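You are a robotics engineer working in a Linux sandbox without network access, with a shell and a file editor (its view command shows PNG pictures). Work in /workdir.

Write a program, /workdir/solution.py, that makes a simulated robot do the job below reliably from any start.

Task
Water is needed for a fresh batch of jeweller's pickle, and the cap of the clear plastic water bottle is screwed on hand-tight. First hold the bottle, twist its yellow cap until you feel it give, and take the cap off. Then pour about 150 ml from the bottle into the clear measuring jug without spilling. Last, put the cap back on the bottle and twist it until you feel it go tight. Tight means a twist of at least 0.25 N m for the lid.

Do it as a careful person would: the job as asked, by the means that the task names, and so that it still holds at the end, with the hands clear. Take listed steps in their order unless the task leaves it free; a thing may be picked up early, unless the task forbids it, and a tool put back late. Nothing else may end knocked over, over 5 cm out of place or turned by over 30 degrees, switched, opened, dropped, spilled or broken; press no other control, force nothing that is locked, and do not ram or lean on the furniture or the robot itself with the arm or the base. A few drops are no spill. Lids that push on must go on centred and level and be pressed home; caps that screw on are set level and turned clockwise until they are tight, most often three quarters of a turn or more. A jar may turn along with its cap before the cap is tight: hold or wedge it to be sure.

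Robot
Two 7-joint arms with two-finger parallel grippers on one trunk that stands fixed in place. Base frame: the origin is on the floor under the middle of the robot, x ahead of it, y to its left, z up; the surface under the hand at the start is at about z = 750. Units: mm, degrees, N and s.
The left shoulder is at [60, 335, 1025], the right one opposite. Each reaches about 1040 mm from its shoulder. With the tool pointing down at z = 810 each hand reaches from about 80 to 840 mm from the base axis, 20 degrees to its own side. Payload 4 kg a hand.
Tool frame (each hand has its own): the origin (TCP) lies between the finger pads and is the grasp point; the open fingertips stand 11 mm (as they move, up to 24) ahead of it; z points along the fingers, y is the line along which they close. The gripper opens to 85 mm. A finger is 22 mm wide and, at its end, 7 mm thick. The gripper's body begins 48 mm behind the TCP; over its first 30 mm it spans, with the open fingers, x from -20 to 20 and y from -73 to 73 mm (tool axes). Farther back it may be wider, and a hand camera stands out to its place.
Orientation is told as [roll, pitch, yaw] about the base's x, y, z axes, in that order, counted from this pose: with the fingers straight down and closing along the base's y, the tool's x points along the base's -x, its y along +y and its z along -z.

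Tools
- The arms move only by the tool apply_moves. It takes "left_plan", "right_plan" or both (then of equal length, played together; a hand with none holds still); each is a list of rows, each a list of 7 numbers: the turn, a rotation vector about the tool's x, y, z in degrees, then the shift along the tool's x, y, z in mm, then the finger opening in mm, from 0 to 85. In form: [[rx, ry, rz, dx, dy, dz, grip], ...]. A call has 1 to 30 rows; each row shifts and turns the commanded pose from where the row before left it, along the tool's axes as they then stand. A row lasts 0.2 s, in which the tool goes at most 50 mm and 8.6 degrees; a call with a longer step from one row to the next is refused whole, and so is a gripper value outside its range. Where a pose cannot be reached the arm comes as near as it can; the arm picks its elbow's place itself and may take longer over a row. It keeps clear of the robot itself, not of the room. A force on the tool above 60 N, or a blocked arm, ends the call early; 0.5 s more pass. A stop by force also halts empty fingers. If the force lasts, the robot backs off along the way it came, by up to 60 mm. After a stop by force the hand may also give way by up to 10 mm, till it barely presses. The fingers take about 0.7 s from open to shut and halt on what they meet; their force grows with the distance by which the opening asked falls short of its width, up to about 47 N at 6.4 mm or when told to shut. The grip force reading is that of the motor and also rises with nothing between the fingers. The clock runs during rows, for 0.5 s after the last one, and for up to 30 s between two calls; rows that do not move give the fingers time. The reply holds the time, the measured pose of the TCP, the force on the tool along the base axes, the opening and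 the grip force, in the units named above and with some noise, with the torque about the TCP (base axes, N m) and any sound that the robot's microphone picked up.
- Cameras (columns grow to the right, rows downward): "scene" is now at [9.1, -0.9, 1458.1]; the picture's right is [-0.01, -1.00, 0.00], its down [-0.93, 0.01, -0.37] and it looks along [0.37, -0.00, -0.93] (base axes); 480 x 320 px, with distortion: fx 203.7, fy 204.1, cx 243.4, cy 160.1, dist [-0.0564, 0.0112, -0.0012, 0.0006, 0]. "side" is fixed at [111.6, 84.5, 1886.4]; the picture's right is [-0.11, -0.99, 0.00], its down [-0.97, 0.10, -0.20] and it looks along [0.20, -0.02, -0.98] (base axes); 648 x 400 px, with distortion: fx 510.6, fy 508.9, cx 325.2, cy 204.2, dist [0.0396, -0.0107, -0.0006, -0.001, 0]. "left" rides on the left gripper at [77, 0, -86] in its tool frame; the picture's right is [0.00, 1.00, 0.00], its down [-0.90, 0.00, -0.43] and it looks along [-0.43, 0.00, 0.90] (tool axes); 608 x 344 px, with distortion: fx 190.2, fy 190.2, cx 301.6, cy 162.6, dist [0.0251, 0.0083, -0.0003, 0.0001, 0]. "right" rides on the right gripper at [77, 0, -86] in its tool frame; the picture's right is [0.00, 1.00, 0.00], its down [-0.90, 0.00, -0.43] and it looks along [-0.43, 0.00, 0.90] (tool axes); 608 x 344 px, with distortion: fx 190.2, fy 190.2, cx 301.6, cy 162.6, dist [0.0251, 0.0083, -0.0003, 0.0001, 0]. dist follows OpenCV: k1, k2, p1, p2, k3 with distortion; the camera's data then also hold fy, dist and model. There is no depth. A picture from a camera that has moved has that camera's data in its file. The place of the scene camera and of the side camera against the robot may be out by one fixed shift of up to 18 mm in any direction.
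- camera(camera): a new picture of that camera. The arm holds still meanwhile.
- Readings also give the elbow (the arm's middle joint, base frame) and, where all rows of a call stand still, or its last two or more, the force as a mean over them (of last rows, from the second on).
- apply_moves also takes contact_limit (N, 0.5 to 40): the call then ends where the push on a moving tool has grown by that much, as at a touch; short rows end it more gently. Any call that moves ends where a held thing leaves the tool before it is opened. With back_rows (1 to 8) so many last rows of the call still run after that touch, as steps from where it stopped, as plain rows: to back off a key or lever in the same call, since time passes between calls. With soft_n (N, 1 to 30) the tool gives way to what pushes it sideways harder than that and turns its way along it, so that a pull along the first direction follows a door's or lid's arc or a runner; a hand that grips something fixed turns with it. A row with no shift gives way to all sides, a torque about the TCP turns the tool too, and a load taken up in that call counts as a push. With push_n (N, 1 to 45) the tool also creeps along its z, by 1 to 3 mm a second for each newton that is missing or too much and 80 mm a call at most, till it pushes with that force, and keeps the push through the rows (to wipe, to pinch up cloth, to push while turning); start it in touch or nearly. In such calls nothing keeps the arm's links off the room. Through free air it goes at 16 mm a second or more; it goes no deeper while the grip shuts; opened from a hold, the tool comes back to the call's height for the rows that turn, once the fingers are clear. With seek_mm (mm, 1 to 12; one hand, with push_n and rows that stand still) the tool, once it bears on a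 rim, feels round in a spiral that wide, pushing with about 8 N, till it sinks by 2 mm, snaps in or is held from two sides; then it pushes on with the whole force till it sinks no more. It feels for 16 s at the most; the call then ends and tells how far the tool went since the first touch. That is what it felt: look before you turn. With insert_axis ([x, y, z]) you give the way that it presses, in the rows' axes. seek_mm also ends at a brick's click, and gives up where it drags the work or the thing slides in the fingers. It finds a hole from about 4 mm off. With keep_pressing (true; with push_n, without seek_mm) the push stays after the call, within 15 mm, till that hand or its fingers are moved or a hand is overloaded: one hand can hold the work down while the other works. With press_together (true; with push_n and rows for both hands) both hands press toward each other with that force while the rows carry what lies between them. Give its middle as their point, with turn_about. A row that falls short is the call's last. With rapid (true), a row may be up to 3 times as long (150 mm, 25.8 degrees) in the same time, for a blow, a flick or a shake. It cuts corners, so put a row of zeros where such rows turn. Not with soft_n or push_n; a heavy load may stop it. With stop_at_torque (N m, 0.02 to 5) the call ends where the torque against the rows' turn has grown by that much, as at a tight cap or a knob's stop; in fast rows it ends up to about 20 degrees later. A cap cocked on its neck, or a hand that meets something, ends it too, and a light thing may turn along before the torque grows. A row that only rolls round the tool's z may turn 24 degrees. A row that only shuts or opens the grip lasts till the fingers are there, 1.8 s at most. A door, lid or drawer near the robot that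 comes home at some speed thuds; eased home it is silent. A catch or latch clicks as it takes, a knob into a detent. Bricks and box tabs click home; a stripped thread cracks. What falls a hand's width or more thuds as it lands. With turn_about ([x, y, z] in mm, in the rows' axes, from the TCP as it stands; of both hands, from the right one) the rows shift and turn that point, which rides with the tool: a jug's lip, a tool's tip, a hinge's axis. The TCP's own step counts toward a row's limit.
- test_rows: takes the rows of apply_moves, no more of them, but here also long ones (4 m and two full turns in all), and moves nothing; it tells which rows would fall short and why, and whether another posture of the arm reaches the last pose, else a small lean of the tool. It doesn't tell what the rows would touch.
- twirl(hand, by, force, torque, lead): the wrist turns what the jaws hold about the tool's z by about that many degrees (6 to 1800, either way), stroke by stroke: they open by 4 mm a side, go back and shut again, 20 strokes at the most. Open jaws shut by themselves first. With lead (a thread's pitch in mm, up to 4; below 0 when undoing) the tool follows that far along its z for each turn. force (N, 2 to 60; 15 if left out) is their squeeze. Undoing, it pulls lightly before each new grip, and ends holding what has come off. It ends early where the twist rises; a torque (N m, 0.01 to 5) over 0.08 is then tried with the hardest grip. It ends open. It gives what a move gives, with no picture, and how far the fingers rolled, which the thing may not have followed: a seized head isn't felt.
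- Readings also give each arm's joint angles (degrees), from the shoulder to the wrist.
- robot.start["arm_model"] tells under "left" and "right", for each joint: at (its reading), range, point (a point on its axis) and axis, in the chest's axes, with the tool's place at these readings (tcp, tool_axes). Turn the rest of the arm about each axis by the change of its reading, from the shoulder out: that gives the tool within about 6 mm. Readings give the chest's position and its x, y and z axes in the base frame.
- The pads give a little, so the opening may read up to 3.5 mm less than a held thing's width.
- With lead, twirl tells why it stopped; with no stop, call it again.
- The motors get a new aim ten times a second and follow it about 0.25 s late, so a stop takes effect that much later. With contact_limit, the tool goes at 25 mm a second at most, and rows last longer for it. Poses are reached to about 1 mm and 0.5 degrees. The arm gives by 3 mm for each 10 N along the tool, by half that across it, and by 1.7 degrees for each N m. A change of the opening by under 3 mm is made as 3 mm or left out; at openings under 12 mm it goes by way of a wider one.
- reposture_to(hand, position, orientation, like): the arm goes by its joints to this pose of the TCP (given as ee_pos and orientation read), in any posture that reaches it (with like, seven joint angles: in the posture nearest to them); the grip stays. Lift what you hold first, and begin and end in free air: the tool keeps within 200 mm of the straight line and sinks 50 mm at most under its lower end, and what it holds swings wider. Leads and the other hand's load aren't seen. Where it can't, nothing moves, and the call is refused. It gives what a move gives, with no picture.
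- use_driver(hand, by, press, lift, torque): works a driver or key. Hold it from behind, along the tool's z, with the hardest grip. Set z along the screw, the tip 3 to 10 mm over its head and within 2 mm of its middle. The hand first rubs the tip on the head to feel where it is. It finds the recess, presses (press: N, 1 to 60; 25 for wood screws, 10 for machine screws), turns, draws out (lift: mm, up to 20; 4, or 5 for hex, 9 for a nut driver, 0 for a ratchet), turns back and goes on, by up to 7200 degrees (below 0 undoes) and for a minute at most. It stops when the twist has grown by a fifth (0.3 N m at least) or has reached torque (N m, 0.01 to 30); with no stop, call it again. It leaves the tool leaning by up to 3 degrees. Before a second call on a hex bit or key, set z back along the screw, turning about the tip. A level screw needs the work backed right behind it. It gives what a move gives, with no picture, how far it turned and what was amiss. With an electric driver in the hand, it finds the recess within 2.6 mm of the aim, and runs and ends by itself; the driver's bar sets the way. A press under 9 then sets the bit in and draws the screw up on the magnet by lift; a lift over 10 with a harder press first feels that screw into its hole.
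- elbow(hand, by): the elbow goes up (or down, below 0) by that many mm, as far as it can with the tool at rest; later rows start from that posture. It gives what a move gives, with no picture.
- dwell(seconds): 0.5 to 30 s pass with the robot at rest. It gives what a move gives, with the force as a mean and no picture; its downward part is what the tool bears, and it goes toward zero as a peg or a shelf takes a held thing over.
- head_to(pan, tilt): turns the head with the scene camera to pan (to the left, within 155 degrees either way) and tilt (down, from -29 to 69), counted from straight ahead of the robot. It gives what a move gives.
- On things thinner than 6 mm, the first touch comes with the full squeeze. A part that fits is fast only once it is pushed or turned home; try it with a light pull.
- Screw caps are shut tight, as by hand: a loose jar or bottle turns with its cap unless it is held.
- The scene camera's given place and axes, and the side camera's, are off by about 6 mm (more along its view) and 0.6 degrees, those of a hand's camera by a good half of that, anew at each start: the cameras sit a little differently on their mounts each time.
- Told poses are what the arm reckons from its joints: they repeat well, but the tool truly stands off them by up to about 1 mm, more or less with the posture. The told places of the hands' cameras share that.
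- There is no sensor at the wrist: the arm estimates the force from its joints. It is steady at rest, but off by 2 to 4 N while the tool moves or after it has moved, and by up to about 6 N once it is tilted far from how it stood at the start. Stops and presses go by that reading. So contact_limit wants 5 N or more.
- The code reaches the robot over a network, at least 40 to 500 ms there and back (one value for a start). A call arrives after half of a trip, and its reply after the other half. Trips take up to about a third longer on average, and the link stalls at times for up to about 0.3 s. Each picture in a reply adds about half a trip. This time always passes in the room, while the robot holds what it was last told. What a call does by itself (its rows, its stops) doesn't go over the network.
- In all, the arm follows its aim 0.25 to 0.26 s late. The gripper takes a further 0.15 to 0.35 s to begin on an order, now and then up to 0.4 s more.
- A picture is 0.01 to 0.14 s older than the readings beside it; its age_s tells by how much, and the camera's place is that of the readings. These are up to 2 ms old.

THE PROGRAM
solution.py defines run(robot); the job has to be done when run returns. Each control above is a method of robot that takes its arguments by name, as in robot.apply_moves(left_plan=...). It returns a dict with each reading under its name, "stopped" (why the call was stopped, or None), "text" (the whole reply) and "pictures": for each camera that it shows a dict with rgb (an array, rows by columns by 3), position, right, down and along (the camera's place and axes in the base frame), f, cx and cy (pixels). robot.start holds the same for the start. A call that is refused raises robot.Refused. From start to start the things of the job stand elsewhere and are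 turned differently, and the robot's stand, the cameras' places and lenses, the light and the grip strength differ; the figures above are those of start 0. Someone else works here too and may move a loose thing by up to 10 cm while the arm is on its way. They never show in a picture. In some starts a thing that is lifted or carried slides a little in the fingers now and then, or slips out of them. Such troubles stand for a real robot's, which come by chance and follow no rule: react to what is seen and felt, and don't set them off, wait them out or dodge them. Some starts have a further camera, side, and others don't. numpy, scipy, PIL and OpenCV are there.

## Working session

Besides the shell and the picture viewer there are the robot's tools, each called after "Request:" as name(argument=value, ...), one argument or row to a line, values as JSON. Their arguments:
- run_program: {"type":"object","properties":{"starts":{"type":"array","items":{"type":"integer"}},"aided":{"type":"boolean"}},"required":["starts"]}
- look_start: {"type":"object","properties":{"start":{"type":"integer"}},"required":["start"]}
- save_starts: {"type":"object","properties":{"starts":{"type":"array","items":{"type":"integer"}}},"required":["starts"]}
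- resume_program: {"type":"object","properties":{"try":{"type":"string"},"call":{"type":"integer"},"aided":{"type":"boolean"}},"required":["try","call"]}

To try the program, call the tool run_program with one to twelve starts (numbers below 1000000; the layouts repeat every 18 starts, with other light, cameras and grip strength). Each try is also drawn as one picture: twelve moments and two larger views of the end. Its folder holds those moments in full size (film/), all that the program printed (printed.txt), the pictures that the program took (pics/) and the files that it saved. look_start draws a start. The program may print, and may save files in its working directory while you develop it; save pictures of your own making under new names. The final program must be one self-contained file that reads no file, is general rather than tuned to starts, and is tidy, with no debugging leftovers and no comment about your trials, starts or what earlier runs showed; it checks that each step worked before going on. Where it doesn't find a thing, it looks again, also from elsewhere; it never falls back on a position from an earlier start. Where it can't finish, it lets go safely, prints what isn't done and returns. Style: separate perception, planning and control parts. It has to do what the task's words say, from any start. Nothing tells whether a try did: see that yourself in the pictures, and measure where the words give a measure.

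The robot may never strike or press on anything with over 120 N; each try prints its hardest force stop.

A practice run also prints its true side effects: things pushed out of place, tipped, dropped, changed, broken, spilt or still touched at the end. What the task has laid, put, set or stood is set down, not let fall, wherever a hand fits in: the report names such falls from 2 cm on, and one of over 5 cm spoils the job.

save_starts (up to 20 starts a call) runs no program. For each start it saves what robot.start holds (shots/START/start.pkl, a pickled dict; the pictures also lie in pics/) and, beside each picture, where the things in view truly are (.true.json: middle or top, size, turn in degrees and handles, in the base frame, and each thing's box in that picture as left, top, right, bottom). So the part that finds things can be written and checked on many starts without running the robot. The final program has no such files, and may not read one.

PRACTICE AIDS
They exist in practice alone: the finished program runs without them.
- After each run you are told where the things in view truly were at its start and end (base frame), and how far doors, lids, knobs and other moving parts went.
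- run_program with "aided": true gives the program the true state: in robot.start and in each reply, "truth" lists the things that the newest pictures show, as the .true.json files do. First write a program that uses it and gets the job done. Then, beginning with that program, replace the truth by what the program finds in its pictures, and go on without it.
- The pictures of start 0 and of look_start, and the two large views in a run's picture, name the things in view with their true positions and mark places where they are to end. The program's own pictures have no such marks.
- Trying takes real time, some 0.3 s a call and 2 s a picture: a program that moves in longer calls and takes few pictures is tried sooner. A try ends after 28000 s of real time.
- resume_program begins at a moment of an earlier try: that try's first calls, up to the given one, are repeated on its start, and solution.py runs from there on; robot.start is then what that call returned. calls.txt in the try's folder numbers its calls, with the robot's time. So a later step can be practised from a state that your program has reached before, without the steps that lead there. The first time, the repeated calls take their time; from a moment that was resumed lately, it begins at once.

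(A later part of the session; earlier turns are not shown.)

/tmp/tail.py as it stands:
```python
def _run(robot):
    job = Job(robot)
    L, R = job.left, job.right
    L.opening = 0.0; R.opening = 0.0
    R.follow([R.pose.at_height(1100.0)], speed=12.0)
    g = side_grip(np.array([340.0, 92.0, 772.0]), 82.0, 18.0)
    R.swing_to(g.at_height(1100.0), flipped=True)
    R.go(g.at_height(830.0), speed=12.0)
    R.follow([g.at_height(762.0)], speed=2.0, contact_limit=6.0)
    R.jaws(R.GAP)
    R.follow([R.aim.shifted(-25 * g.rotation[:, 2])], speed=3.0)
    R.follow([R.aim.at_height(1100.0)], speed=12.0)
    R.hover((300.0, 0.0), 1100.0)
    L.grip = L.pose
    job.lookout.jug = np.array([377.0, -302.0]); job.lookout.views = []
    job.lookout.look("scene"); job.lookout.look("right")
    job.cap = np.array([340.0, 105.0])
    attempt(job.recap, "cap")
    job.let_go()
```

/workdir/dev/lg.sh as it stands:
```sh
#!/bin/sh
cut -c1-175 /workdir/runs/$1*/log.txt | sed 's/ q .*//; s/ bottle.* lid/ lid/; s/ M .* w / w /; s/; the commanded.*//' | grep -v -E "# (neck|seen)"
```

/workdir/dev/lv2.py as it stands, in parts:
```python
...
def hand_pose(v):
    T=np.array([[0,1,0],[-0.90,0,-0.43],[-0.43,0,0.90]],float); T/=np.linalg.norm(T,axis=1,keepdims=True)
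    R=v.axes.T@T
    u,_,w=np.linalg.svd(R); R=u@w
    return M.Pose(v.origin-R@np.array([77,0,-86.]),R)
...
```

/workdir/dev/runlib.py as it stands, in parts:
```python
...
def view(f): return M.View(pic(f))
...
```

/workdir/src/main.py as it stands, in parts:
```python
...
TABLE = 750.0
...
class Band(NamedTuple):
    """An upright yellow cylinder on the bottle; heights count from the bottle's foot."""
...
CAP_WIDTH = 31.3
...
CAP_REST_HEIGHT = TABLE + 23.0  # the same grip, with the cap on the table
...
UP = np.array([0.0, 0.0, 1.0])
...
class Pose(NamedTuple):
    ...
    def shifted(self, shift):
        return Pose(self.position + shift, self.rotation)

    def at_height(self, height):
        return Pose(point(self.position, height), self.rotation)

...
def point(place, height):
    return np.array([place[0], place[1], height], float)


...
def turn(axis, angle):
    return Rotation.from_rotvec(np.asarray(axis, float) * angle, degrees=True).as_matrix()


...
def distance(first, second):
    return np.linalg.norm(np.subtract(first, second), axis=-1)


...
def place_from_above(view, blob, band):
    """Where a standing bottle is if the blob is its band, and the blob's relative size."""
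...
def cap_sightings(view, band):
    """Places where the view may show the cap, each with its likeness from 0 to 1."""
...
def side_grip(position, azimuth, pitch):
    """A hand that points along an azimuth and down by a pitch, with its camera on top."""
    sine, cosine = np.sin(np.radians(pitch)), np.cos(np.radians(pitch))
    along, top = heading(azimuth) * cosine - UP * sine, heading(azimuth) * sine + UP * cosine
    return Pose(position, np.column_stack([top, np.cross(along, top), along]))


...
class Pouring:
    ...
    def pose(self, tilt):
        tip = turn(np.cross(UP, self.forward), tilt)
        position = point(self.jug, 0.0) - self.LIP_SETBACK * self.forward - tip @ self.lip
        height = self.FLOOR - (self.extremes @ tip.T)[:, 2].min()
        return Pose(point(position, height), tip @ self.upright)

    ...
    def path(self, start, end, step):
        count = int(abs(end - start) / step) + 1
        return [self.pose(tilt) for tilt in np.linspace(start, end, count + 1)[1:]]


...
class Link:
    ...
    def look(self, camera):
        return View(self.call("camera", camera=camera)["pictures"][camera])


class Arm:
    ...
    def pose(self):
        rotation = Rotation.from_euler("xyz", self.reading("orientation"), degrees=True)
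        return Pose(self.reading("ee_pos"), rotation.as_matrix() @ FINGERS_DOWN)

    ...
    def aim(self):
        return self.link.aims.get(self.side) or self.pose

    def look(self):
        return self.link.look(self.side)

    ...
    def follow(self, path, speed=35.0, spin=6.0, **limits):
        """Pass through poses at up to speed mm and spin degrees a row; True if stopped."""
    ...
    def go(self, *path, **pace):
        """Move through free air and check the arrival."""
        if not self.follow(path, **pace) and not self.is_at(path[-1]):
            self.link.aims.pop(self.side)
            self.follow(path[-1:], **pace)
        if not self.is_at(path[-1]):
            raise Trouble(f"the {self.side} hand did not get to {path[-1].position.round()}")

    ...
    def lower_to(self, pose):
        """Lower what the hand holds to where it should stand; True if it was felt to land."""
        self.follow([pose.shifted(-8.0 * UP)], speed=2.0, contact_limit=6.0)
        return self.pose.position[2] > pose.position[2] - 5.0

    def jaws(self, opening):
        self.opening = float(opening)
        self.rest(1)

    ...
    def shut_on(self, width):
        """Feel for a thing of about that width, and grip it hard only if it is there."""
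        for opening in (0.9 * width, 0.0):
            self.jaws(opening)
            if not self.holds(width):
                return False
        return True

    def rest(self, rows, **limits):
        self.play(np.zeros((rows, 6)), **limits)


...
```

```bash
cd /workdir; sh dev/lg.sh 033 | grep -v "apply1 " | sed 's/ F .* w / w /' | head -90
```

```text
1 R apply26  t=143 p 361.3 31.6 1100.1 o 0.1 -0.1 -56 w 31.1
3 R repos  t=146 p 531.4 -23.4 1099.6 o 31.5 3.4 -84.2 w 31.1
5 R repos  t=148 p 576.9 -27.6 1100 o 46.7 19.6 -86.1 w 31.1
7 R repos  t=150 p 549.2 -1 1100.1 o 51 34.5 -79.1 w 31.1
8 R repos  t=154 p 284.8 59.6 1099.8 o -0.1 75 -98 w 31.1
9 R apply23  t=156 p 285.1 60.2 1061.8 o 0.2 74.9 -97.9 w 31.1
10 R apply30 contact=6 t=158 p 286.5 60.7 1049.8 o -1.4 74.8 -98.9 w 31.1
11 R apply5 contact=6 t=159 p 288.9 61.6 1041.3 o -1 74.4 -98.4 w 31.1
13 R apply9  t=161 p 289 61.5 1040.8 o -0.9 74.4 -98.3 w 45.8
14 R apply28  t=168 p 289.6 63 1371.5 o -0.9 74.6 -98.4 w 45.8
15 R repos  t=174 p 299.9 -0.1 1100.3 o 0 -0.1 -125.7 w 45.8
16 cam scene lid 292 -85 756 y110 t180
17 cam right lid 292 -85 756 y110 t180
18 R repos  t=178 p 370.6 192.3 1050.5 o -0.1 -0.1 -55.8 w 45.8
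19 cam right lid 292 -85 756 y110 t180
20 R repos  t=186 p 370.8 191.8 1050.1 o 0 0 174.5 w 45.8
21 cam right lid 292 -85 756 y110 t180
      # sighted right [372.2 191.7] [2.4 -1.7]
22 R repos  t=193 p 289.8 70.1 1050.4 o 0.1 -0.1 -54.7 w 45.8
23 cam right lid 292 -85 756 y110 t180
24 R repos  t=201 p 289.9 70 1050 o -0.2 0 175.3 w 45.8
25 cam right lid 292 -85 756 y110 t180
26 R repos  t=208 p 292.4 -82.2 1050.3 o 0.1 0.2 -67.8 w 45.8
27 cam right lid 292 -85 756 y110 t180
28 R repos  t=216 p 291.7 -82.4 1050.4 o -0.2 0 162.2 w 45.8
29 cam right lid 292 -85 756 y110 t180
      # sighted right [291.7 -84.8] [1.8 -2.8]
      # slim 0.956 27.0
30 R repos  t=222 p 291.4 -84.5 1050.2 o 0.1 0 -90.3 w 45.8
31 R apply16  t=226 p 291.4 -84.5 880.6 o 0 0 -90.2 w 45.8
32 R apply22 contact=10 t=231 p 291.7 -84.7 773 o 0 0.1 -90.3 w 45.8
35 cam right lid 292 -85 757 y109 t180
36 R apply19  t=238 p 291.9 -84.9 997 o 0.1 0 -90.2 w 31.5
37 R apply24  t=243 p 372.2 191 996.3 o -0.1 0 -56.2 w 31.5
38 cam right lid 372 192 979 y143 t180
      # hollow 0.355
39 R apply3 contact=6 t=244 p 372.5 191.5 988 o -0.1 0 -56.2 w 31.5
40 R apply16 contact=6 t=246 p 372.5 191.6 987.1 o -0.1 0 -56.2 w 31.5
      >> stopped in row 7 (right hand): the force on the tool changed by as much as was asked
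41 R apply4 push_n=5 t=248 p 372.6 191.8 987.1 o 0.1 0.1 -56.2 w 31.5
      # set on -0.25 3.55
42 R apply3  t=249 p 372.5 191.7 993.3 o 0 0 -56.2 w 31.5
43 R apply14 contact=6 t=251 p 372.2 191.4 987.2 o -0.1 0 -56.2 w 31.5
      >> stopped in row 7 (right hand): the force on the tool changed by as much as was asked
45 R apply4  t=254 p 372.3 191.2 1049.3 o -0.1 0 -55.9 w 45.8
46 R repos  t=263 p 378.5 124.5 1129.9 o -10.1 89.5 -95.2 w 45.8
47 R apply30 contact=10 t=270 p 378.4 122.9 982.5 o -14.4 89.6 -99.6 w 45.8
48 R apply16 contact=10 t=274 p 372.4 182.7 967.7 o -14.8 89.6 -99.9 w 45.8
51 R apply7  t=278 p 372.9 182.1 993.3 o -16.1 89.6 -101.2 w 31.1
52 R apply24  t=283 p 373.1 182 992.6 o 17.7 -89.4 77.2 w 31.1
53 R apply17 contact=6 t=287 p 372.4 182 966.6 o 33 -89.5 61.9 w 31.1
      >> stopped in row 17 (right hand): the force on the tool changed by as much as was asked
55 R apply19  t=293 p 378.1 124 1129.6 o -31.1 -89.3 126.1 w 45.8
56 R repos  t=303 p 372.6 191.8 1049.9 o 0 0.1 -56.4 w 45.8
57 R apply5  t=305 p 372.5 191.5 1003.1 o 0 0 -56.3 w 45.8
58 R apply6 contact=10 t=306 p 372.6 192.1 978.3 o 0 0 -56.3 w 45.8
61 cam right lid 372 192 963 y46 t0
62 R apply2  t=310 p 372.2 192.2 996.2 o 0 0.1 -56.4 w 31.1
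63 R repos  t=312 p 370.9 191.6 1048.3 o -0.1 0 -55.9 w 31.1
64 cam right lid 371 192 1036 y46 t0
65 R repos  t=320 p 370.1 192.1 1050 o 0 0.1 174.2 w 31.1
66 cam right lid 370 193 1038 y-84 t0
      # sighted right [372.8 192.2] [2.2 -1.5]
67 R apply22  t=325 p 373.4 192.2 996.4 o -0.1 0 -56 w 30.8
68 cam right lid 373 192 986 y46 t0
      # hollow 1.12
69 R apply4 contact=6 t=326 p 372.9 192.5 982.7 o -0.1 0 -56.1 w 30.8
70 R apply15 contact=6 t=330 p 372.5 192.3 973.5 o -0.1 0.1 -56.1 w 30.8
      >> stopped in row 14 (right hand): the force on the tool changed by as much as was asked
71 R apply4 push_n=5 t=331 p 372.7 192.5 973.5 o 0 0.1 -56.1 w 30.8
      # set on 5.75 -4.05
76 R apply30 stop_at=0.6 t=344 p 373.1 192.2 974 o -0.1 -0.1 -145.9 w 30.8
      # stroke 90.0 False
78 R apply6  t=347 p 373.6 192.4 978.2 o 0.2 0 -55.9 w 45.5
81 R apply30 stop_at=0.6 t=358 p 373 192 977.4 o 0 -0.1 -145.9 w 31.5
      # stroke 180.0 False
83 R apply6  t=362 p 372.7 192.4 977.4 o 0.1 0 -55.8 w 46.5
86 R apply30 stop_at=0.6 t=372 p 372.9 192.3 976.6 o 0 0 -145.1 w 31.1
      # stroke 270.0 False
88 R apply6  t=376 p 373.8 192.1 978.1 o 0.2 0 -55.9 w 45.8
91 R apply30 stop_at=0.6 t=380 p 372.5 192.2 978 o 0.1 0 -60.8 w 31.5
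      >> stopped in row 3 (right hand): the torque grew by the amount asked
      # stroke 274.7 True
96 R apply30 stop_at=0.6 t=385 p 372 192.3 976.9 o 0.1 0 -58.1 w 31.5
      >> stopped in row 3 (right hand): the torque grew by the amount asked
      # stroke 276.7 True
98 R apply4  t=388 p 371.4 192 1050.2 o 0.1 0 -58.1 w 46.5
99 R repos  t=392 p 376.8 -492.3 1080 o -0.1 0.2 179.8 w 46.5
101 L apply18  t=397 p 341.5 298.7 1130 o 0.1 75 105.5 w 85
```

```bash
cd /workdir; python3 - <<'E'
s=open('/tmp/tail.py').read()
s=s.replace("side_grip(np.array([285.0, 60.0, 771.0]), 82.0, 15.0)","side_grip(np.array([340.0, 92.0, 772.0]), 82.0, 18.0)")
s=s.replace("    R.follow([g.at_height(830.0)], speed=12.0)\n","    R.go(g.at_height(830.0), speed=12.0)\n")
s=s.replace("job.cap = np.array([290.0, 70.0])","job.cap = np.array([340.0, 105.0])")
open('/tmp/tail.py','w').write(s)
E
cat src/main.py src/devtail.py /tmp/tail.py > solution.py; cat /tmp/tail.py
```

```text
def _run(robot):
    job = Job(robot)
    L, R = job.left, job.right
    L.opening = 0.0; R.opening = 0.0
    R.follow([R.pose.at_height(1100.0)], speed=12.0)
    g = side_grip(np.array([340.0, 92.0, 772.0]), 82.0, 18.0)
    R.swing_to(g.at_height(1100.0), flipped=True)
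    R.go(g.at_height(830.0), speed=12.0)
    R.follow([g.at_height(762.0)], speed=2.0, contact_limit=6.0)
    R.jaws(R.GAP)
    R.follow([R.aim.shifted(-25 * g.rotation[:, 2])], speed=3.0)
    R.follow([R.aim.at_height(1100.0)], speed=12.0)
    R.hover((300.0, 0.0), 1100.0)
    L.grip = L.pose
    job.lookout.jug = np.array([377.0, -302.0]); job.lookout.views = []
    job.lookout.look("scene"); job.lookout.look("right")
    job.cap = np.array([340.0, 105.0])
    attempt(job.recap, "cap")
    job.let_go()
```

Request:
resume_program(
  try="023_start1061",
  call=62,
  aided=true,
)

```text
start 1061: the program ran to its end; ended at 388 s after 95 calls; force stops 0; side effects: none; picture: runs/034_start1061/film.png
truly, at the start (base frame, mm): water bottle middle [392.0, 223.0, 856.0], turned -104.0 degrees; measuring jug middle [376.0, -318.0, 822.0], turned -94.0 degrees; lid middle [392.0, 223.0, 960.0], turned -104.0 degrees; butane can middle [404.0, 400.0, 833.0], turned 90.0 degrees; torch igniter button middle [665.0, 275.0, 897.0], slid to -0.0 (shut 0.0, open 5.0); torch gas knob middle [665.0, 300.0, 875.0], turned to 0.0 degrees (shut 0.0, open 120.0); lilac case lid middle [522.0, 104.0, 822.0], turned to -0.0 degrees (shut 0.0, open 105.0); steel heat shield middle [539.0, -45.0, 785.0], turned 90.0 degrees
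truly, at the end (base frame, mm): water bottle middle [371.0, 192.0, 856.0], turned -108.0 degrees; measuring jug middle [376.0, -318.0, 822.0], turned -94.0 degrees; lid middle [371.0, 192.0, 960.0], turned -105.0 degrees; bench lamp middle [610.0, -526.0, 985.0], turned 90.0 degrees; brush pot middle [510.0, -430.0, 792.0], turned 90.0 degrees; butane can middle [404.0, 400.0, 833.0], turned 90.0 degrees; lamp button middle [564.0, -566.0, 776.0], slid to -0.0 (shut 0.0, open 3.0); torch igniter button middle [665.0, 275.0, 897.0], slid to -0.0 (shut 0.0, open 5.0); flux brush middle [484.0, -289.0, 753.0], turned 94.0 degrees; lilac case lid middle [522.0, 104.0, 822.0], turned to -0.0 degrees (shut 0.0, open 105.0); torch gas knob middle [665.0, 300.0, 875.0], turned to 0.0 degrees (shut 0.0, open 120.0); flux dish middle [570.0, -300.0, 760.0], turned 90.0 degrees; ring cone middle [424.0, 500.0, 789.0], turned 90.0 degrees; lilac case middle [521.0, 104.0, 784.0], turned 90.0 degrees; bench lamp plug middle [550.0, -868.0, 900.0], turned -180.0 degrees; butane blowtorch middle [665.0, 260.0, 821.0], turned 90.0 degrees
truly, parts that move: torch igniter button slides from 0 (shut) to 5 (open) mm: -0 at the start, -0 to -0 on the way, -0 at the end; torch gas knob turns from 0 (shut) to 120 (open) degrees: 0 at the start, 0 to 0 on the way, 0 at the end; lilac case lid turns from 0 (shut) to 105 (open) degrees: -0 at the start, -0 to -0 on the way, -0 at the end; third hand swivel turns from -80 (shut) to 80 (open) degrees: 0 at the start, 0 to 0 on the way, 0 at the end; third hand arm turns from -25 (shut) to 50 (open) degrees: 0 at the start, 0 to 0 on the way, 0 at the end; third hand jaw turns from 0 (shut) to 10 (open) degrees: -0 at the start, -0 to -0 on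 the way, -0 at the end; lamp button slides from 0 (shut) to 3 (open) mm: -0 at the start, -0 to -0 on the way, -0 at the end
The cap went tight after 277 degrees.
```

```bash
cd /workdir; d=$(ls -d runs/0* | tail -1 | cut -c6-8); echo $d; sh dev/lg.sh $d | grep -v "apply1 " | sed 's/ F .* w / w /' | head -75
```

```text
034
1 R apply26  t=143 p 361.3 31.6 1100.1 o 0.1 -0.1 -56 w 31.1
3 R repos  t=146 p 545.3 -13.8 1099.6 o 32.6 3.2 -85.9 w 31.1
5 R repos  t=148 p 599.6 -6.2 1110.1 o 47.9 20.4 -87.2 w 31.1
7 R repos  t=150 p 579.7 25.6 1113.5 o 52.1 35.4 -79.9 w 31.1
8 R repos  t=155 p 339.7 92 1099.8 o -0.3 71.9 -98.1 w 31.1
9 R apply23  t=160 p 339.8 91.5 829.4 o -0.8 72 -98.7 w 31.1
10 R apply30 contact=6 t=166 p 340.2 91.9 774.5 o -0.2 71.5 -98.1 w 31.1
11 R apply5 contact=6 t=168 p 340.2 92 774.1 o -0.3 71.2 -98.3 w 31.1
      >> stopped in row 3 (right hand): the force on the tool changed by as much as was asked
13 R apply9  t=171 p 337.3 67.5 781.2 o -0.4 71.9 -98.5 w 45.8
14 R apply27  t=177 p 336.4 63.8 1101.4 o 0.1 71.7 -97.9 w 45.8
15 R repos  t=185 p 299.5 -0.1 1100.2 o 0 0 -125.7 w 45.8
16 cam scene lid 331 77 756 y76 t180
17 cam right lid 331 77 756 y76 t180
18 R repos  t=189 p 370.8 192.1 1049.8 o -0.2 0 -55.5 w 45.8
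19 cam right lid 331 77 756 y76 t180
20 R repos  t=196 p 371 192.1 1050.1 o -0.1 0 174.3 w 45.8
21 cam right lid 331 77 756 y76 t180
      # sighted right [372.3 191.7] [2.2 -1.8]
22 R repos  t=204 p 340.5 105 1049.7 o 0.2 0.1 -57.7 w 45.8
23 cam right lid 331 77 756 y76 t180
24 R repos  t=211 p 328 77.8 1050.2 o -0.3 0.1 171.9 w 45.8
25 cam right lid 331 77 756 y76 t180
26 R repos  t=219 p 327.9 77.7 1050.1 o 0.1 -0.1 -58.3 w 45.8
27 cam right lid 331 77 756 y76 t180
      # sighted right [331.5 77.5] [1.9 -2.8]
      # slim 0.949 81.0
28 R repos  t=223 p 331.4 77.9 1049.9 o 0.1 0 -0.3 w 45.8
29 R apply16  t=227 p 331.5 77.6 880.1 o 0.1 0.1 -0.3 w 45.8
30 R apply22 contact=10 t=232 p 331.4 78 772.8 o 0.1 0.1 -0.3 w 45.8
33 cam right lid 331 78 756 y76 t180
34 R apply19  t=238 p 331.3 77.2 997.3 o 0 0 0.2 w 31.5
35 R apply11  t=241 p 371.7 191.5 996.3 o 0 -0.1 -55.6 w 31.5
36 cam right lid 371 193 979 y20 t180
      # hollow 0.409
37 R apply2 contact=6 t=242 p 371.8 192 990.9 o 0.1 0 -55.6 w 31.5
38 R apply16 contact=6 t=245 p 371.8 192 987.4 o 0 0 -55.6 w 31.5
      >> stopped in row 10 (right hand): the force on the tool changed by as much as was asked
39 R apply4 push_n=5 t=246 p 371.8 191.9 987.4 o 0.3 0.1 -55.5 w 31.5
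      # set on -2.5 1.6
40 R apply3  t=247 p 371.8 191.8 993.7 o 0.3 0.1 -55.5 w 31.5
41 R apply14 contact=6 t=249 p 372.4 192 987.5 o 0.2 0.1 -55.5 w 31.5
      >> stopped in row 7 (right hand): the force on the tool changed by as much as was asked
43 R apply4  t=252 p 373 191.4 1049.4 o 0.2 0.1 -55.6 w 45.8
44 R repos  t=262 p 378.6 123.7 1129.9 o -24.8 89.3 -110 w 45.8
45 R apply30 contact=10 t=268 p 378 122.3 983.1 o 10.9 89.5 -74.2 w 45.8
46 R apply16 contact=10 t=272 p 372.9 182.2 968.1 o 10.4 89.6 -74.5 w 45.8
49 R apply7  t=276 p 372.9 181.9 993.5 o 12.7 89.6 -72.2 w 31.1
50 R apply24  t=282 p 373.5 182.6 992.4 o -7 -89.5 101.9 w 31.1
51 R apply17 contact=6 t=285 p 373 182.5 972.7 o -0.7 -89.7 95.6 w 31.1
      >> stopped in row 14 (right hand): the force on the tool changed by as much as was asked
53 R apply19  t=290 p 377.7 124.5 1130.4 o -1.4 -89.1 96.5 w 45.8
54 R repos  t=301 p 372.1 192.1 1049.9 o 0.5 0.2 -55.6 w 45.8
55 R apply5  t=302 p 371.5 191.6 1004 o 0.3 0.1 -55.6 w 45.8
56 R apply6 contact=10 t=304 p 371.6 192.1 978.7 o 0.4 0.1 -55.6 w 45.8
59 cam right lid 372 192 963 y168 t0
60 R apply2  t=307 p 371.6 192.2 998.3 o 0.3 0.1 -55.7 w 31.5
61 R repos  t=308 p 370.6 191.8 1049.8 o 0.2 0.1 -55.7 w 31.5
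62 cam right lid 371 192 1034 y168 t0
63 R repos  t=316 p 371 192 1050.1 o -0.1 0 174.5 w 31.5
64 cam right lid 370 193 1034 y38 t0
      # sighted right [372.3 191.7] [2.2 -1.8]
65 R apply22  t=321 p 372.9 191.2 996.8 o -0.1 0.3 -55.9 w 31.5
66 cam right lid 373 191 981 y167 t0
      # hollow 1.15
67 R apply3 contact=6 t=322 p 372.9 192.1 988.2 o 0 0.2 -55.9 w 31.5
68 R apply16 contact=6 t=326 p 372.2 192.1 979.3 o 0 0.2 -55.9 w 31.5
      >> stopped in row 16 (right hand): the force on the tool changed by as much as was asked
69 R apply4 push_n=5 t=328 p 372.5 192.4 979.3 o 0 0.2 -55.9 w 31.5
      # set on 0.25 -3.75
70 R apply30 stop_at=0.6 t=334 p 373.2 191.2 978.1 o 0.6 0.2 -145.7 w 31.5
      # stroke 90.0 False
72 R apply6  t=338 p 372.3 191.9 972.7 o 0.1 0 -55.5 w 45.8
75 R apply30 stop_at=0.6 t=347 p 372.9 191.7 971.7 o -0.1 -0.2 -145.9 w 31.1
      # stroke 180.0 False
```

```bash
cd /workdir; python3 - <<'E'
s=open('/tmp/tail.py').read()
s=s.replace("    R.follow([R.pose.at_height(1100.0)], speed=12.0)\n","""    p = R.pose.at_height(CAP_REST_HEIGHT)
    R.lower_to(p); R.jaws(R.GAP)
    rot = p.rotation @ turn((0, 1, 0), -17.0)
    c = point(p.position, TABLE + 8.0)
    R.go(p.shifted(6 * UP)); R.go(Pose(c - 17.0 * rot[:, 2] + 1.0 * UP, rot), spin=3.0)
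    R.shut_on(CAP_WIDTH)
    R.follow([R.pose.at_height(1100.0)], speed=12.0)
""")
open('/tmp/tail.py','w').write(s)
E
cat src/main.py src/devtail.py /tmp/tail.py > solution.py
```

```text
(no output)
```

Request:
resume_program(
  try="023_start1061",
  call=62,
  aided=true,
)

```text
start 1061: the program ran to its end; ended at 413 s after 104 calls; force stops 0; side effects: none; picture: runs/035_start1061/film.png
truly, at the start (base frame, mm): water bottle middle [392.0, 223.0, 856.0], turned -104.0 degrees; measuring jug middle [376.0, -318.0, 822.0], turned -94.0 degrees; lid middle [392.0, 223.0, 960.0], turned -104.0 degrees; butane can middle [404.0, 400.0, 833.0], turned 90.0 degrees; torch igniter button middle [665.0, 275.0, 897.0], slid to -0.0 (shut 0.0, open 5.0); torch gas knob middle [665.0, 300.0, 875.0], turned to 0.0 degrees (shut 0.0, open 120.0); lilac case lid middle [522.0, 104.0, 822.0], turned to -0.0 degrees (shut 0.0, open 105.0); steel heat shield middle [539.0, -45.0, 785.0], turned 90.0 degrees
truly, at the end (base frame, mm): water bottle middle [371.0, 192.0, 856.0], turned -108.0 degrees; measuring jug middle [376.0, -318.0, 822.0], turned -94.0 degrees; lid middle [371.0, 192.0, 960.0], turned -129.0 degrees; bench lamp middle [610.0, -526.0, 985.0], turned 90.0 degrees; brush pot middle [510.0, -430.0, 792.0], turned 90.0 degrees; butane can middle [404.0, 400.0, 833.0], turned 90.0 degrees; lamp button middle [564.0, -566.0, 776.0], slid to -0.0 (shut 0.0, open 3.0); torch igniter button middle [665.0, 275.0, 897.0], slid to -0.0 (shut 0.0, open 5.0); flux brush middle [484.0, -289.0, 753.0], turned 94.0 degrees; lilac case lid middle [522.0, 104.0, 822.0], turned to -0.0 degrees (shut 0.0, open 105.0); torch gas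 knob middle [665.0, 300.0, 875.0], turned to 0.0 degrees (shut 0.0, open 120.0); flux dish middle [570.0, -300.0, 760.0], turned 90.0 degrees; ring cone middle [424.0, 500.0, 789.0], turned 90.0 degrees; bench lamp plug middle [550.0, -868.0, 900.0], turned -180.0 degrees; lilac case middle [521.0, 104.0, 784.0], turned 90.0 degrees
truly, parts that move: torch igniter button slides from 0 (shut) to 5 (open) mm: -0 at the start, -0 to -0 on the way, -0 at the end; torch gas knob turns from 0 (shut) to 120 (open) degrees: 0 at the start, 0 to 0 on the way, 0 at the end; lilac case lid turns from 0 (shut) to 105 (open) degrees: -0 at the start, -0 to -0 on the way, -0 at the end; third hand swivel turns from -80 (shut) to 80 (open) degrees: 0 at the start, 0 to 0 on the way, 0 at the end; third hand arm turns from -25 (shut) to 50 (open) degrees: 0 at the start, 0 to 0 on the way, 0 at the end; third hand jaw turns from 0 (shut) to 10 (open) degrees: -0 at the start, -0 to -0 on the way, -0 at the end; lamp button slides from 0 (shut) to 3 (open) mm: -0 at the start, -0 to -0 on the way, -0 at the end
The cap went tight after 277 degrees.
```

```bash
cd /workdir; d=$(ls -d runs/0* | tail -1 | cut -c6-8); echo $d; sh dev/lg.sh $d | grep -v "apply1 " | sed 's/ F .* w / w /' | head -70
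```

```text
035
1 R apply16 contact=6 t=140 p 362 32.7 774.1 o 0.1 0 -55.9 w 31.1
      >> stopped in row 14 (right hand): the force on the tool changed by as much as was asked
4 R apply6  t=144 p 359.9 36.1 774.9 o 0.1 -17.2 -55.9 w 45.8
7 R apply28  t=152 p 359.5 36.4 1100.6 o 0 -17.2 -55.9 w 31.1
9 R repos  t=155 p 550.4 0.6 1100 o 36.4 -5.7 -85.3 w 31.1
11 R repos  t=158 p 600.3 12.5 1102.2 o 49.5 14.8 -85 w 31.1
13 R repos  t=160 p 578.2 39.4 1101 o 52 31.5 -78.5 w 31.1
14 R repos  t=165 p 340 92 1099.8 o 0.2 72.1 -97.9 w 31.1
15 R apply23  t=170 p 339.9 91.6 829.4 o 0.1 72 -98 w 31.1
16 R apply30 contact=6 t=176 p 339.9 91.6 774.5 o 0 71.3 -98.2 w 31.1
17 R apply5 contact=6 t=178 p 340 91.6 774.1 o -0.1 71.1 -98.4 w 31.1
      >> stopped in row 3 (right hand): the force on the tool changed by as much as was asked
19 R apply9  t=181 p 337.1 68 781.1 o -0.6 72 -98.8 w 45.8
20 R apply27  t=187 p 336.5 62.5 1098.3 o 0.1 71.8 -98.1 w 45.8
21 R repos  t=195 p 299.8 0.4 1099.5 o 0.1 0.1 -125.8 w 45.8
22 cam scene lid 339 90 756 y106 t180
23 cam right lid 339 90 756 y106 t180
24 R repos  t=199 p 370.8 192.2 1049.8 o -0.2 0 -55.7 w 45.8
25 cam right lid 339 90 756 y106 t180
26 R repos  t=207 p 371.2 192.4 1049.8 o -0.2 -0.1 174.5 w 45.8
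27 cam right lid 339 90 756 y106 t180
      # sighted right [372.3 191.7] [2.2 -1.8]
28 R repos  t=214 p 340 104.7 1050.2 o 0.2 0 -57.7 w 45.8
29 cam right lid 339 90 756 y106 t180
30 R repos  t=222 p 339.9 105.2 1050 o 0 0 172.4 w 45.8
31 cam right lid 339 90 756 y106 t180
      # sighted right [339.4 90.3] [1.7 -2.9]
      # slim 0.949 51.0
32 R repos  t=228 p 339.8 90.1 1050 o 0.1 0 -90.1 w 45.8
33 R apply16  t=232 p 339.3 90.3 880.7 o 0.1 0 -90.1 w 45.8
34 R apply22 contact=10 t=236 p 338.2 90.7 799.6 o 0.7 1.1 -89.5 w 45.8
      >> stopped in row 19 (right hand): the force on the tool changed by as much as was asked
35 R apply13  t=239 p 342.2 95.7 1050.1 o 0.3 0 -90 w 45.8
37 R repos  t=245 p 339.8 89.9 1049.6 o 0.1 0 0.1 w 45.8
38 R apply16  t=249 p 339.6 90.2 880.1 o 0.1 0.1 0.2 w 45.8
39 R apply22 contact=10 t=254 p 339.8 90.6 772.5 o 0.1 0.1 0.2 w 45.8
42 cam right lid 339 90 756 y106 t180
43 R apply19  t=261 p 339.2 90 997.1 o 0.1 -0.1 0.1 w 31.5
44 R apply10  t=263 p 372.4 192 995.7 o -0.2 -0.1 -55.6 w 31.5
45 cam right lid 372 193 978 y51 t180
      # hollow 0.352
46 R apply2 contact=6 t=264 p 372.3 191.9 990.2 o -0.1 0 -55.5 w 31.5
47 R apply16 contact=6 t=267 p 372.7 191.9 987 o -0.1 0 -55.5 w 31.5
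      >> stopped in row 10 (right hand): the force on the tool changed by as much as was asked
48 R apply4 push_n=5 t=268 p 372.8 192 987 o 0.1 0 -55.5 w 31.5
      # set on -2.25 1.45
49 R apply3  t=269 p 372.5 192.2 995.7 o 0 0 -55.5 w 31.5
50 R apply14 contact=6 t=272 p 372.7 192 987.3 o -0.1 0 -55.5 w 31.5
      >> stopped in row 9 (right hand): the force on the tool changed by as much as was asked
52 R apply4  t=275 p 372.8 191.1 1049.9 o -0.1 0 -55.5 w 45.8
53 R repos  t=285 p 377.9 123.4 1129.5 o 1.8 89.4 -83.3 w 45.8
54 R apply30 contact=10 t=291 p 378.1 122.7 982.3 o 0.3 89.5 -84.7 w 45.8
55 R apply16 contact=10 t=295 p 372.8 182.3 967.2 o 0.9 89.5 -84.1 w 45.8
58 R apply7  t=299 p 373.4 182.2 993.5 o 4.5 89.5 -80.5 w 31.1
59 R apply24  t=304 p 372.8 182.4 992.4 o 14.4 -89.5 80.6 w 31.1
60 R apply17 contact=6 t=308 p 373.1 182.4 972.8 o 5.1 -89.8 89.9 w 31.1
      >> stopped in row 14 (right hand): the force on the tool changed by as much as was asked
62 R apply19  t=313 p 378 124.5 1130.7 o -2.9 -89.2 97.9 w 45.8
63 R repos  t=324 p 373.2 192 1049.9 o 0.4 0.2 -55.4 w 45.8
64 R apply5  t=326 p 372.7 191.9 1004 o 0.2 0.1 -55.4 w 45.8
65 R apply6 contact=10 t=327 p 372.8 192.1 978.9 o 0.1 0.1 -55.4 w 45.8
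68 cam right lid 372 192 963 y144 t0
69 R apply2  t=332 p 372 191.8 996 o 0.1 0 -55.4 w 31.1
70 R repos  t=334 p 370.9 191.7 1050.1 o 0.1 0 -55.4 w 31.1
71 cam right lid 371 192 1034 y144 t0
72 R repos  t=341 p 370.5 192.2 1050.1 o -0.2 -0.1 174.3 w 31.1
73 cam right lid 370 193 1034 y14 t0
      # sighted right [372.0 192.0] [2.2 -1.5]
74 R apply22  t=347 p 372.7 191.7 996.6 o -0.1 0.2 -55.9 w 31.1
75 cam right lid 372 192 980 y144 t0
```

```bash
cd /workdir; python3 - <<'E'
s=open('/tmp/tail.py').read()
s=s.replace("-17.0)","-21.0)").replace("82.0, 18.0)","82.0, 25.0)")
s=s.replace("""    R.jaws(R.GAP)
    R.follow([R.aim.shifted(-25 * g.rotation[:, 2])], speed=3.0)
""","""    R.link.look("right"); R.jaws(34.5); R.rest(4); R.link.look("right"); R.jaws(40.0); R.link.look("right")
    R.follow([R.aim.shifted(40 * UP)], speed=3.0); R.link.look("right")
""")
open('/tmp/tail.py','w').write(s)
E
cat src/main.py src/devtail.py /tmp/tail.py > solution.py; cat /tmp/tail.py
```

```text
def _run(robot):
    job = Job(robot)
    L, R = job.left, job.right
    L.opening = 0.0; R.opening = 0.0
    p = R.pose.at_height(CAP_REST_HEIGHT)
    R.lower_to(p); R.jaws(R.GAP)
    rot = p.rotation @ turn((0, 1, 0), -21.0)
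    c = point(p.position, TABLE + 8.0)
    R.go(p.shifted(6 * UP)); R.go(Pose(c - 17.0 * rot[:, 2] + 1.0 * UP, rot), spin=3.0)
    R.shut_on(CAP_WIDTH)
    R.follow([R.pose.at_height(1100.0)], speed=12.0)
    g = side_grip(np.array([340.0, 92.0, 772.0]), 82.0, 25.0)
    R.swing_to(g.at_height(1100.0), flipped=True)
    R.go(g.at_height(830.0), speed=12.0)
    R.follow([g.at_height(762.0)], speed=2.0, contact_limit=6.0)
    R.link.look("right"); R.jaws(34.5); R.rest(4); R.link.look("right"); R.jaws(40.0); R.link.look("right")
    R.follow([R.aim.shifted(40 * UP)], speed=3.0); R.link.look("right")
    R.follow([R.aim.at_height(1100.0)], speed=12.0)
    R.hover((300.0, 0.0), 1100.0)
    L.grip = L.pose
    job.lookout.jug = np.array([377.0, -302.0]); job.lookout.views = []
    job.lookout.look("scene"); job.lookout.look("right")
    job.cap = np.array([340.0, 105.0])
    attempt(job.recap, "cap")
    job.let_go()
```

Request:
resume_program(
  try="023_start1061",
  call=62,
  aided=true,
)

```text
start 1061: the program ran to its end; ended at 826 s after 191 calls; force stops 0; side effects: none; picture: runs/036_start1061/film.png
truly, at the start (base frame, mm): water bottle middle [392.0, 223.0, 856.0], turned -104.0 degrees; measuring jug middle [376.0, -318.0, 822.0], turned -94.0 degrees; lid middle [392.0, 223.0, 960.0], turned -104.0 degrees; butane can middle [404.0, 400.0, 833.0], turned 90.0 degrees; torch igniter button middle [665.0, 275.0, 897.0], slid to -0.0 (shut 0.0, open 5.0); torch gas knob middle [665.0, 300.0, 875.0], turned to 0.0 degrees (shut 0.0, open 120.0); lilac case lid middle [522.0, 104.0, 822.0], turned to -0.0 degrees (shut 0.0, open 105.0); steel heat shield middle [539.0, -45.0, 785.0], turned 90.0 degrees
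truly, at the end (base frame, mm): water bottle middle [373.0, 196.0, 856.0], turned -105.0 degrees; measuring jug middle [376.0, -318.0, 822.0], turned -94.0 degrees; bench lamp middle [610.0, -526.0, 985.0], turned 90.0 degrees; brush pot middle [510.0, -430.0, 792.0], turned 90.0 degrees; butane can middle [404.0, 400.0, 833.0], turned 90.0 degrees; lamp button middle [564.0, -566.0, 776.0], slid to -0.0 (shut 0.0, open 3.0); torch igniter button middle [665.0, 275.0, 897.0], slid to -0.0 (shut 0.0, open 5.0); flux brush middle [484.0, -289.0, 753.0], turned 94.0 degrees; lilac case lid middle [522.0, 104.0, 822.0], turned to -0.0 degrees (shut 0.0, open 105.0); torch gas knob middle [665.0, 300.0, 875.0], turned to 0.0 degrees (shut 0.0, open 120.0); lid middle [345.0, 109.0, 766.0], turned 172.0 degrees; flux dish middle [570.0, -300.0, 760.0], turned 90.0 degrees; ring cone middle [424.0, 500.0, 789.0], turned 90.0 degrees; lilac case middle [521.0, 104.0, 784.0], turned 90.0 degrees; bench lamp plug middle [550.0, -868.0, 900.0], turned -180.0 degrees
truly, parts that move: torch igniter button slides from 0 (shut) to 5 (open) mm: -0 at the start, -0 to -0 on the way, -0 at the end; torch gas knob turns from 0 (shut) to 120 (open) degrees: 0 at the start, 0 to 0 on the way, 0 at the end; lilac case lid turns from 0 (shut) to 105 (open) degrees: -0 at the start, -0 to -0 on the way, -0 at the end; third hand swivel turns from -80 (shut) to 80 (open) degrees: 0 at the start, 0 to 0 on the way, 0 at the end; third hand arm turns from -25 (shut) to 50 (open) degrees: 0 at the start, 0 to 0 on the way, 0 at the end; third hand jaw turns from 0 (shut) to 10 (open) degrees: -0 at the start, -0 to -0 on the way, -0 at the end; lamp button slides from 0 (shut) to 3 (open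) mm: -0 at the start, -0 to -0 on the way, -0 at the end
Not done: cap (the cap did not go on straight)
```

```bash
cd /workdir; d=$(ls -d runs/0* | tail -1 | cut -c6-8); echo $d; sh dev/lg.sh $d | grep -v "apply1 " | sed 's/ F .* w / w /' | sed -n 8,70p
```

```text
036
15 R repos  t=161 p 535.8 66.1 1124.2 o 50.2 44.1 -74.9 w 31.1
16 R repos  t=164 p 340.2 92.5 1100.2 o -0.3 65.1 -98.2 w 31.1
17 R apply23  t=170 p 340.1 93.5 830.3 o -0.4 65 -98.2 w 31.1
18 R apply30 contact=6 t=177 p 340.5 92.5 773.6 o 0 65.1 -97.9 w 31.1
      >> stopped in row 30 (right hand): the force on the tool changed by as much as was asked
19 cam right lid 343 109 766 y175 t89
21 R apply4  t=180 p 340.4 92.5 773.6 o 0 65.1 -97.9 w 35.3
22 cam right lid 345 109 766 y172 t90
24 cam right lid 345 109 766 y172 t90
25 R apply14  t=184 p 339.5 92 813.7 o 0 65.1 -97.9 w 39.9
26 cam right lid 345 109 766 y172 t90
27 R apply24  t=190 p 340.1 92.9 1099.1 o 0.5 64.9 -97.6 w 39.9
28 R repos  t=197 p 300.2 0.1 1099.8 o 0.2 0.1 -125.8 w 39.9
29 cam scene lid 345 109 766 y172 t90
30 cam right lid 345 109 766 y172 t90
31 R repos  t=201 p 370.3 192.5 1049.4 o -0.2 0 -55.9 w 39.9
32 cam right lid 345 109 766 y172 t90
33 R repos  t=209 p 370.1 192.1 1049.9 o -0.1 -0.2 174.5 w 39.9
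34 cam right lid 345 109 766 y172 t90
      # sighted right [372.2 191.7] [2.2 -1.8]
35 R repos  t=216 p 340.2 105.6 1050.6 o 0.2 0 -57.8 w 39.9
36 cam right lid 345 109 766 y172 t90
37 R repos  t=224 p 339.5 105.4 1050.2 o -0.2 0 172.5 w 39.9
38 cam right lid 345 109 766 y172 t90
39 R repos  t=231 p 340.6 105.3 1050.6 o 0.2 -0.1 -57.7 w 39.9
40 cam right lid 345 109 766 y172 t90
41 R repos  t=238 p 339.9 104.9 1050.1 o -0.2 -0.1 172.5 w 39.9
42 cam right lid 345 109 766 y172 t90
43 R repos  t=249 p 340.2 104.8 1050.2 o 0.2 0 7.1 w 39.9
44 cam right lid 345 109 766 y172 t90
      # sighted right [344.7 108.6] [-0.7 -2.5]
      # slim 0.533 84.0
45 R repos  t=260 p 344.4 108.6 1050.1 o -0.2 -0.2 174.2 w 39.9
46 R apply16  t=264 p 344.8 108.8 880.3 o -0.2 -0.2 174.3 w 45.8
47 R apply18 contact=10 t=266 p 343.4 107.7 845.9 o -0.4 0.1 173.9 w 45.8
      >> stopped in row 9 (right hand): the force on the tool changed by as much as was asked
48 R apply11  t=269 p 344.5 109 1050.9 o -0.2 0 173.9 w 45.8
50 R repos  t=277 p 370.6 192.1 1049.6 o -0.2 -0.1 -55.7 w 45.8
51 cam right lid 345 109 766 y172 t90
52 R repos  t=285 p 370.6 192 1050.1 o -0.1 -0.1 174.4 w 45.8
53 cam right lid 345 109 766 y172 t90
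      # sighted right [372.6 192.5] [2.2 -1.8]
54 R repos  t=292 p 345.2 108.5 1050.6 o 0.3 0 -57.9 w 45.8
55 cam right lid 345 109 766 y172 t90
56 R repos  t=300 p 344.9 108.9 1049.6 o -0.2 -0.1 172.1 w 45.8
57 cam right lid 345 109 766 y172 t90
58 R repos  t=307 p 344.9 108.7 1049.8 o 0.1 0 -57.8 w 45.8
59 cam right lid 345 109 766 y172 t90
60 R repos  t=314 p 344.4 108.6 1049.8 o -0.2 -0.1 172.2 w 45.8
61 cam right lid 345 109 766 y172 t90
62 R repos  t=325 p 344.8 108.8 1050.1 o 0.2 0 6.8 w 45.8
63 cam right lid 345 109 766 y172 t90
      # sighted right [344.4 108.5] [-0.9 -2.7]
      # slim 0.517 84.0
64 R repos  t=336 p 344.5 108.6 1050.2 o 0 -0.1 174 w 45.8
65 R apply16  t=340 p 344.5 108.5 879.8 o 0 -0.1 174 w 45.8
66 R apply18 contact=10 t=342 p 344.6 108.5 851.5 o -0.1 -0.1 174.1 w 45.8
      >> stopped in row 8 (right hand): the force on the tool changed by as much as was asked
67 R apply10  t=345 p 343.7 108.8 1048.8 o 0 -0.1 174 w 45.8
70 R repos  t=353 p 370.4 191.7 1049.9 o 0 -0.1 -55.7 w 45.8
71 cam right lid 345 109 766 y172 t90
72 R repos  t=361 p 370.3 192 1050.4 o -0.1 -0.1 174.4 w 45.8
73 cam right lid 345 109 766 y172 t90
```

```bash
cd /workdir/dev; cat > /tmp/q.py <<'E'
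import sys; sys.path.insert(0,'/workdir/dev')
from lv2 import *
from multiprocessing import Pool
NEW=M.Band(14.0,0.0,12.5)
def one(d):
    fs=sorted(glob.glob(d+'/pics/*_right.png')+glob.glob(d+'/pics/*_scene.png'),key=lambda f:int(os.path.basename(f).split('_')[0]))
    out=[]
    for f in fs:
        n=int(os.path.basename(f).split('_')[0])
        if n>60: continue
        v=view(f)
        if 'right' in f and hand_pose(v).position[2]<1040: continue
        for (p,l),(q,k) in [((p,l),min(M.cap_sightings(v,M.LOOSE_CAP)+[(p+99,0)],key=lambda s:M.distance(s[0],p))) for p,l in M.cap_sightings(v,NEW)]:
            if l>0.3: out.append((os.path.basename(f)[4:5],int(round(p[0]/20)*20),int(round(p[1]/20)*20),round(float(l),2),round(float(k if M.distance(p,q)<5 else 0),2)))
    return d[-4:],out
ds=sorted(glob.glob('/workdir/runs/019_*')+glob.glob('/workdir/runs/02[013]_*'))
with Pool(4) as P:
    for n,o in P.map(one,ds):
        o=[x for x in o if x[0]=='r']
        if o: print(n,[x[1:] for x in o])
for f in sorted(glob.glob('/workdir/runs/036*/pics/*_right.png'))[5:12]:
    v=view(f)
    print(os.path.basename(f),[(round(float(M.place_from_above(v,b,M.LOOSE_CAP)[1]),2),round(float(b.colour),2)) for b in v.yellow_blobs if M.distance(M.place_from_above(v,b,M.LOOSE_CAP)[0],(345,109))<25])
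E
python3 /tmp/q.py
```

```text
1021 [(360, 180, 0.37, 0.57)]
1030 [(680, 580, 0.58, 0.45)]
1041 [(680, 540, 0.53, 0.4)]
1056 [(240, 280, 0.98, 0.99)]
1063 [(180, 240, 1.0, 0.96)]
118_right.png [(0.8, 0.54)]
121_right.png [(0.79, 0.56)]
123_right.png [(0.8, 0.57)]
126_right.png [(0.75, 0.54)]
128_right.png [(0.79, 0.56)]
131_right.png [(0.75, 0.54)]
133_right.png [(0.78, 0.57)]
```

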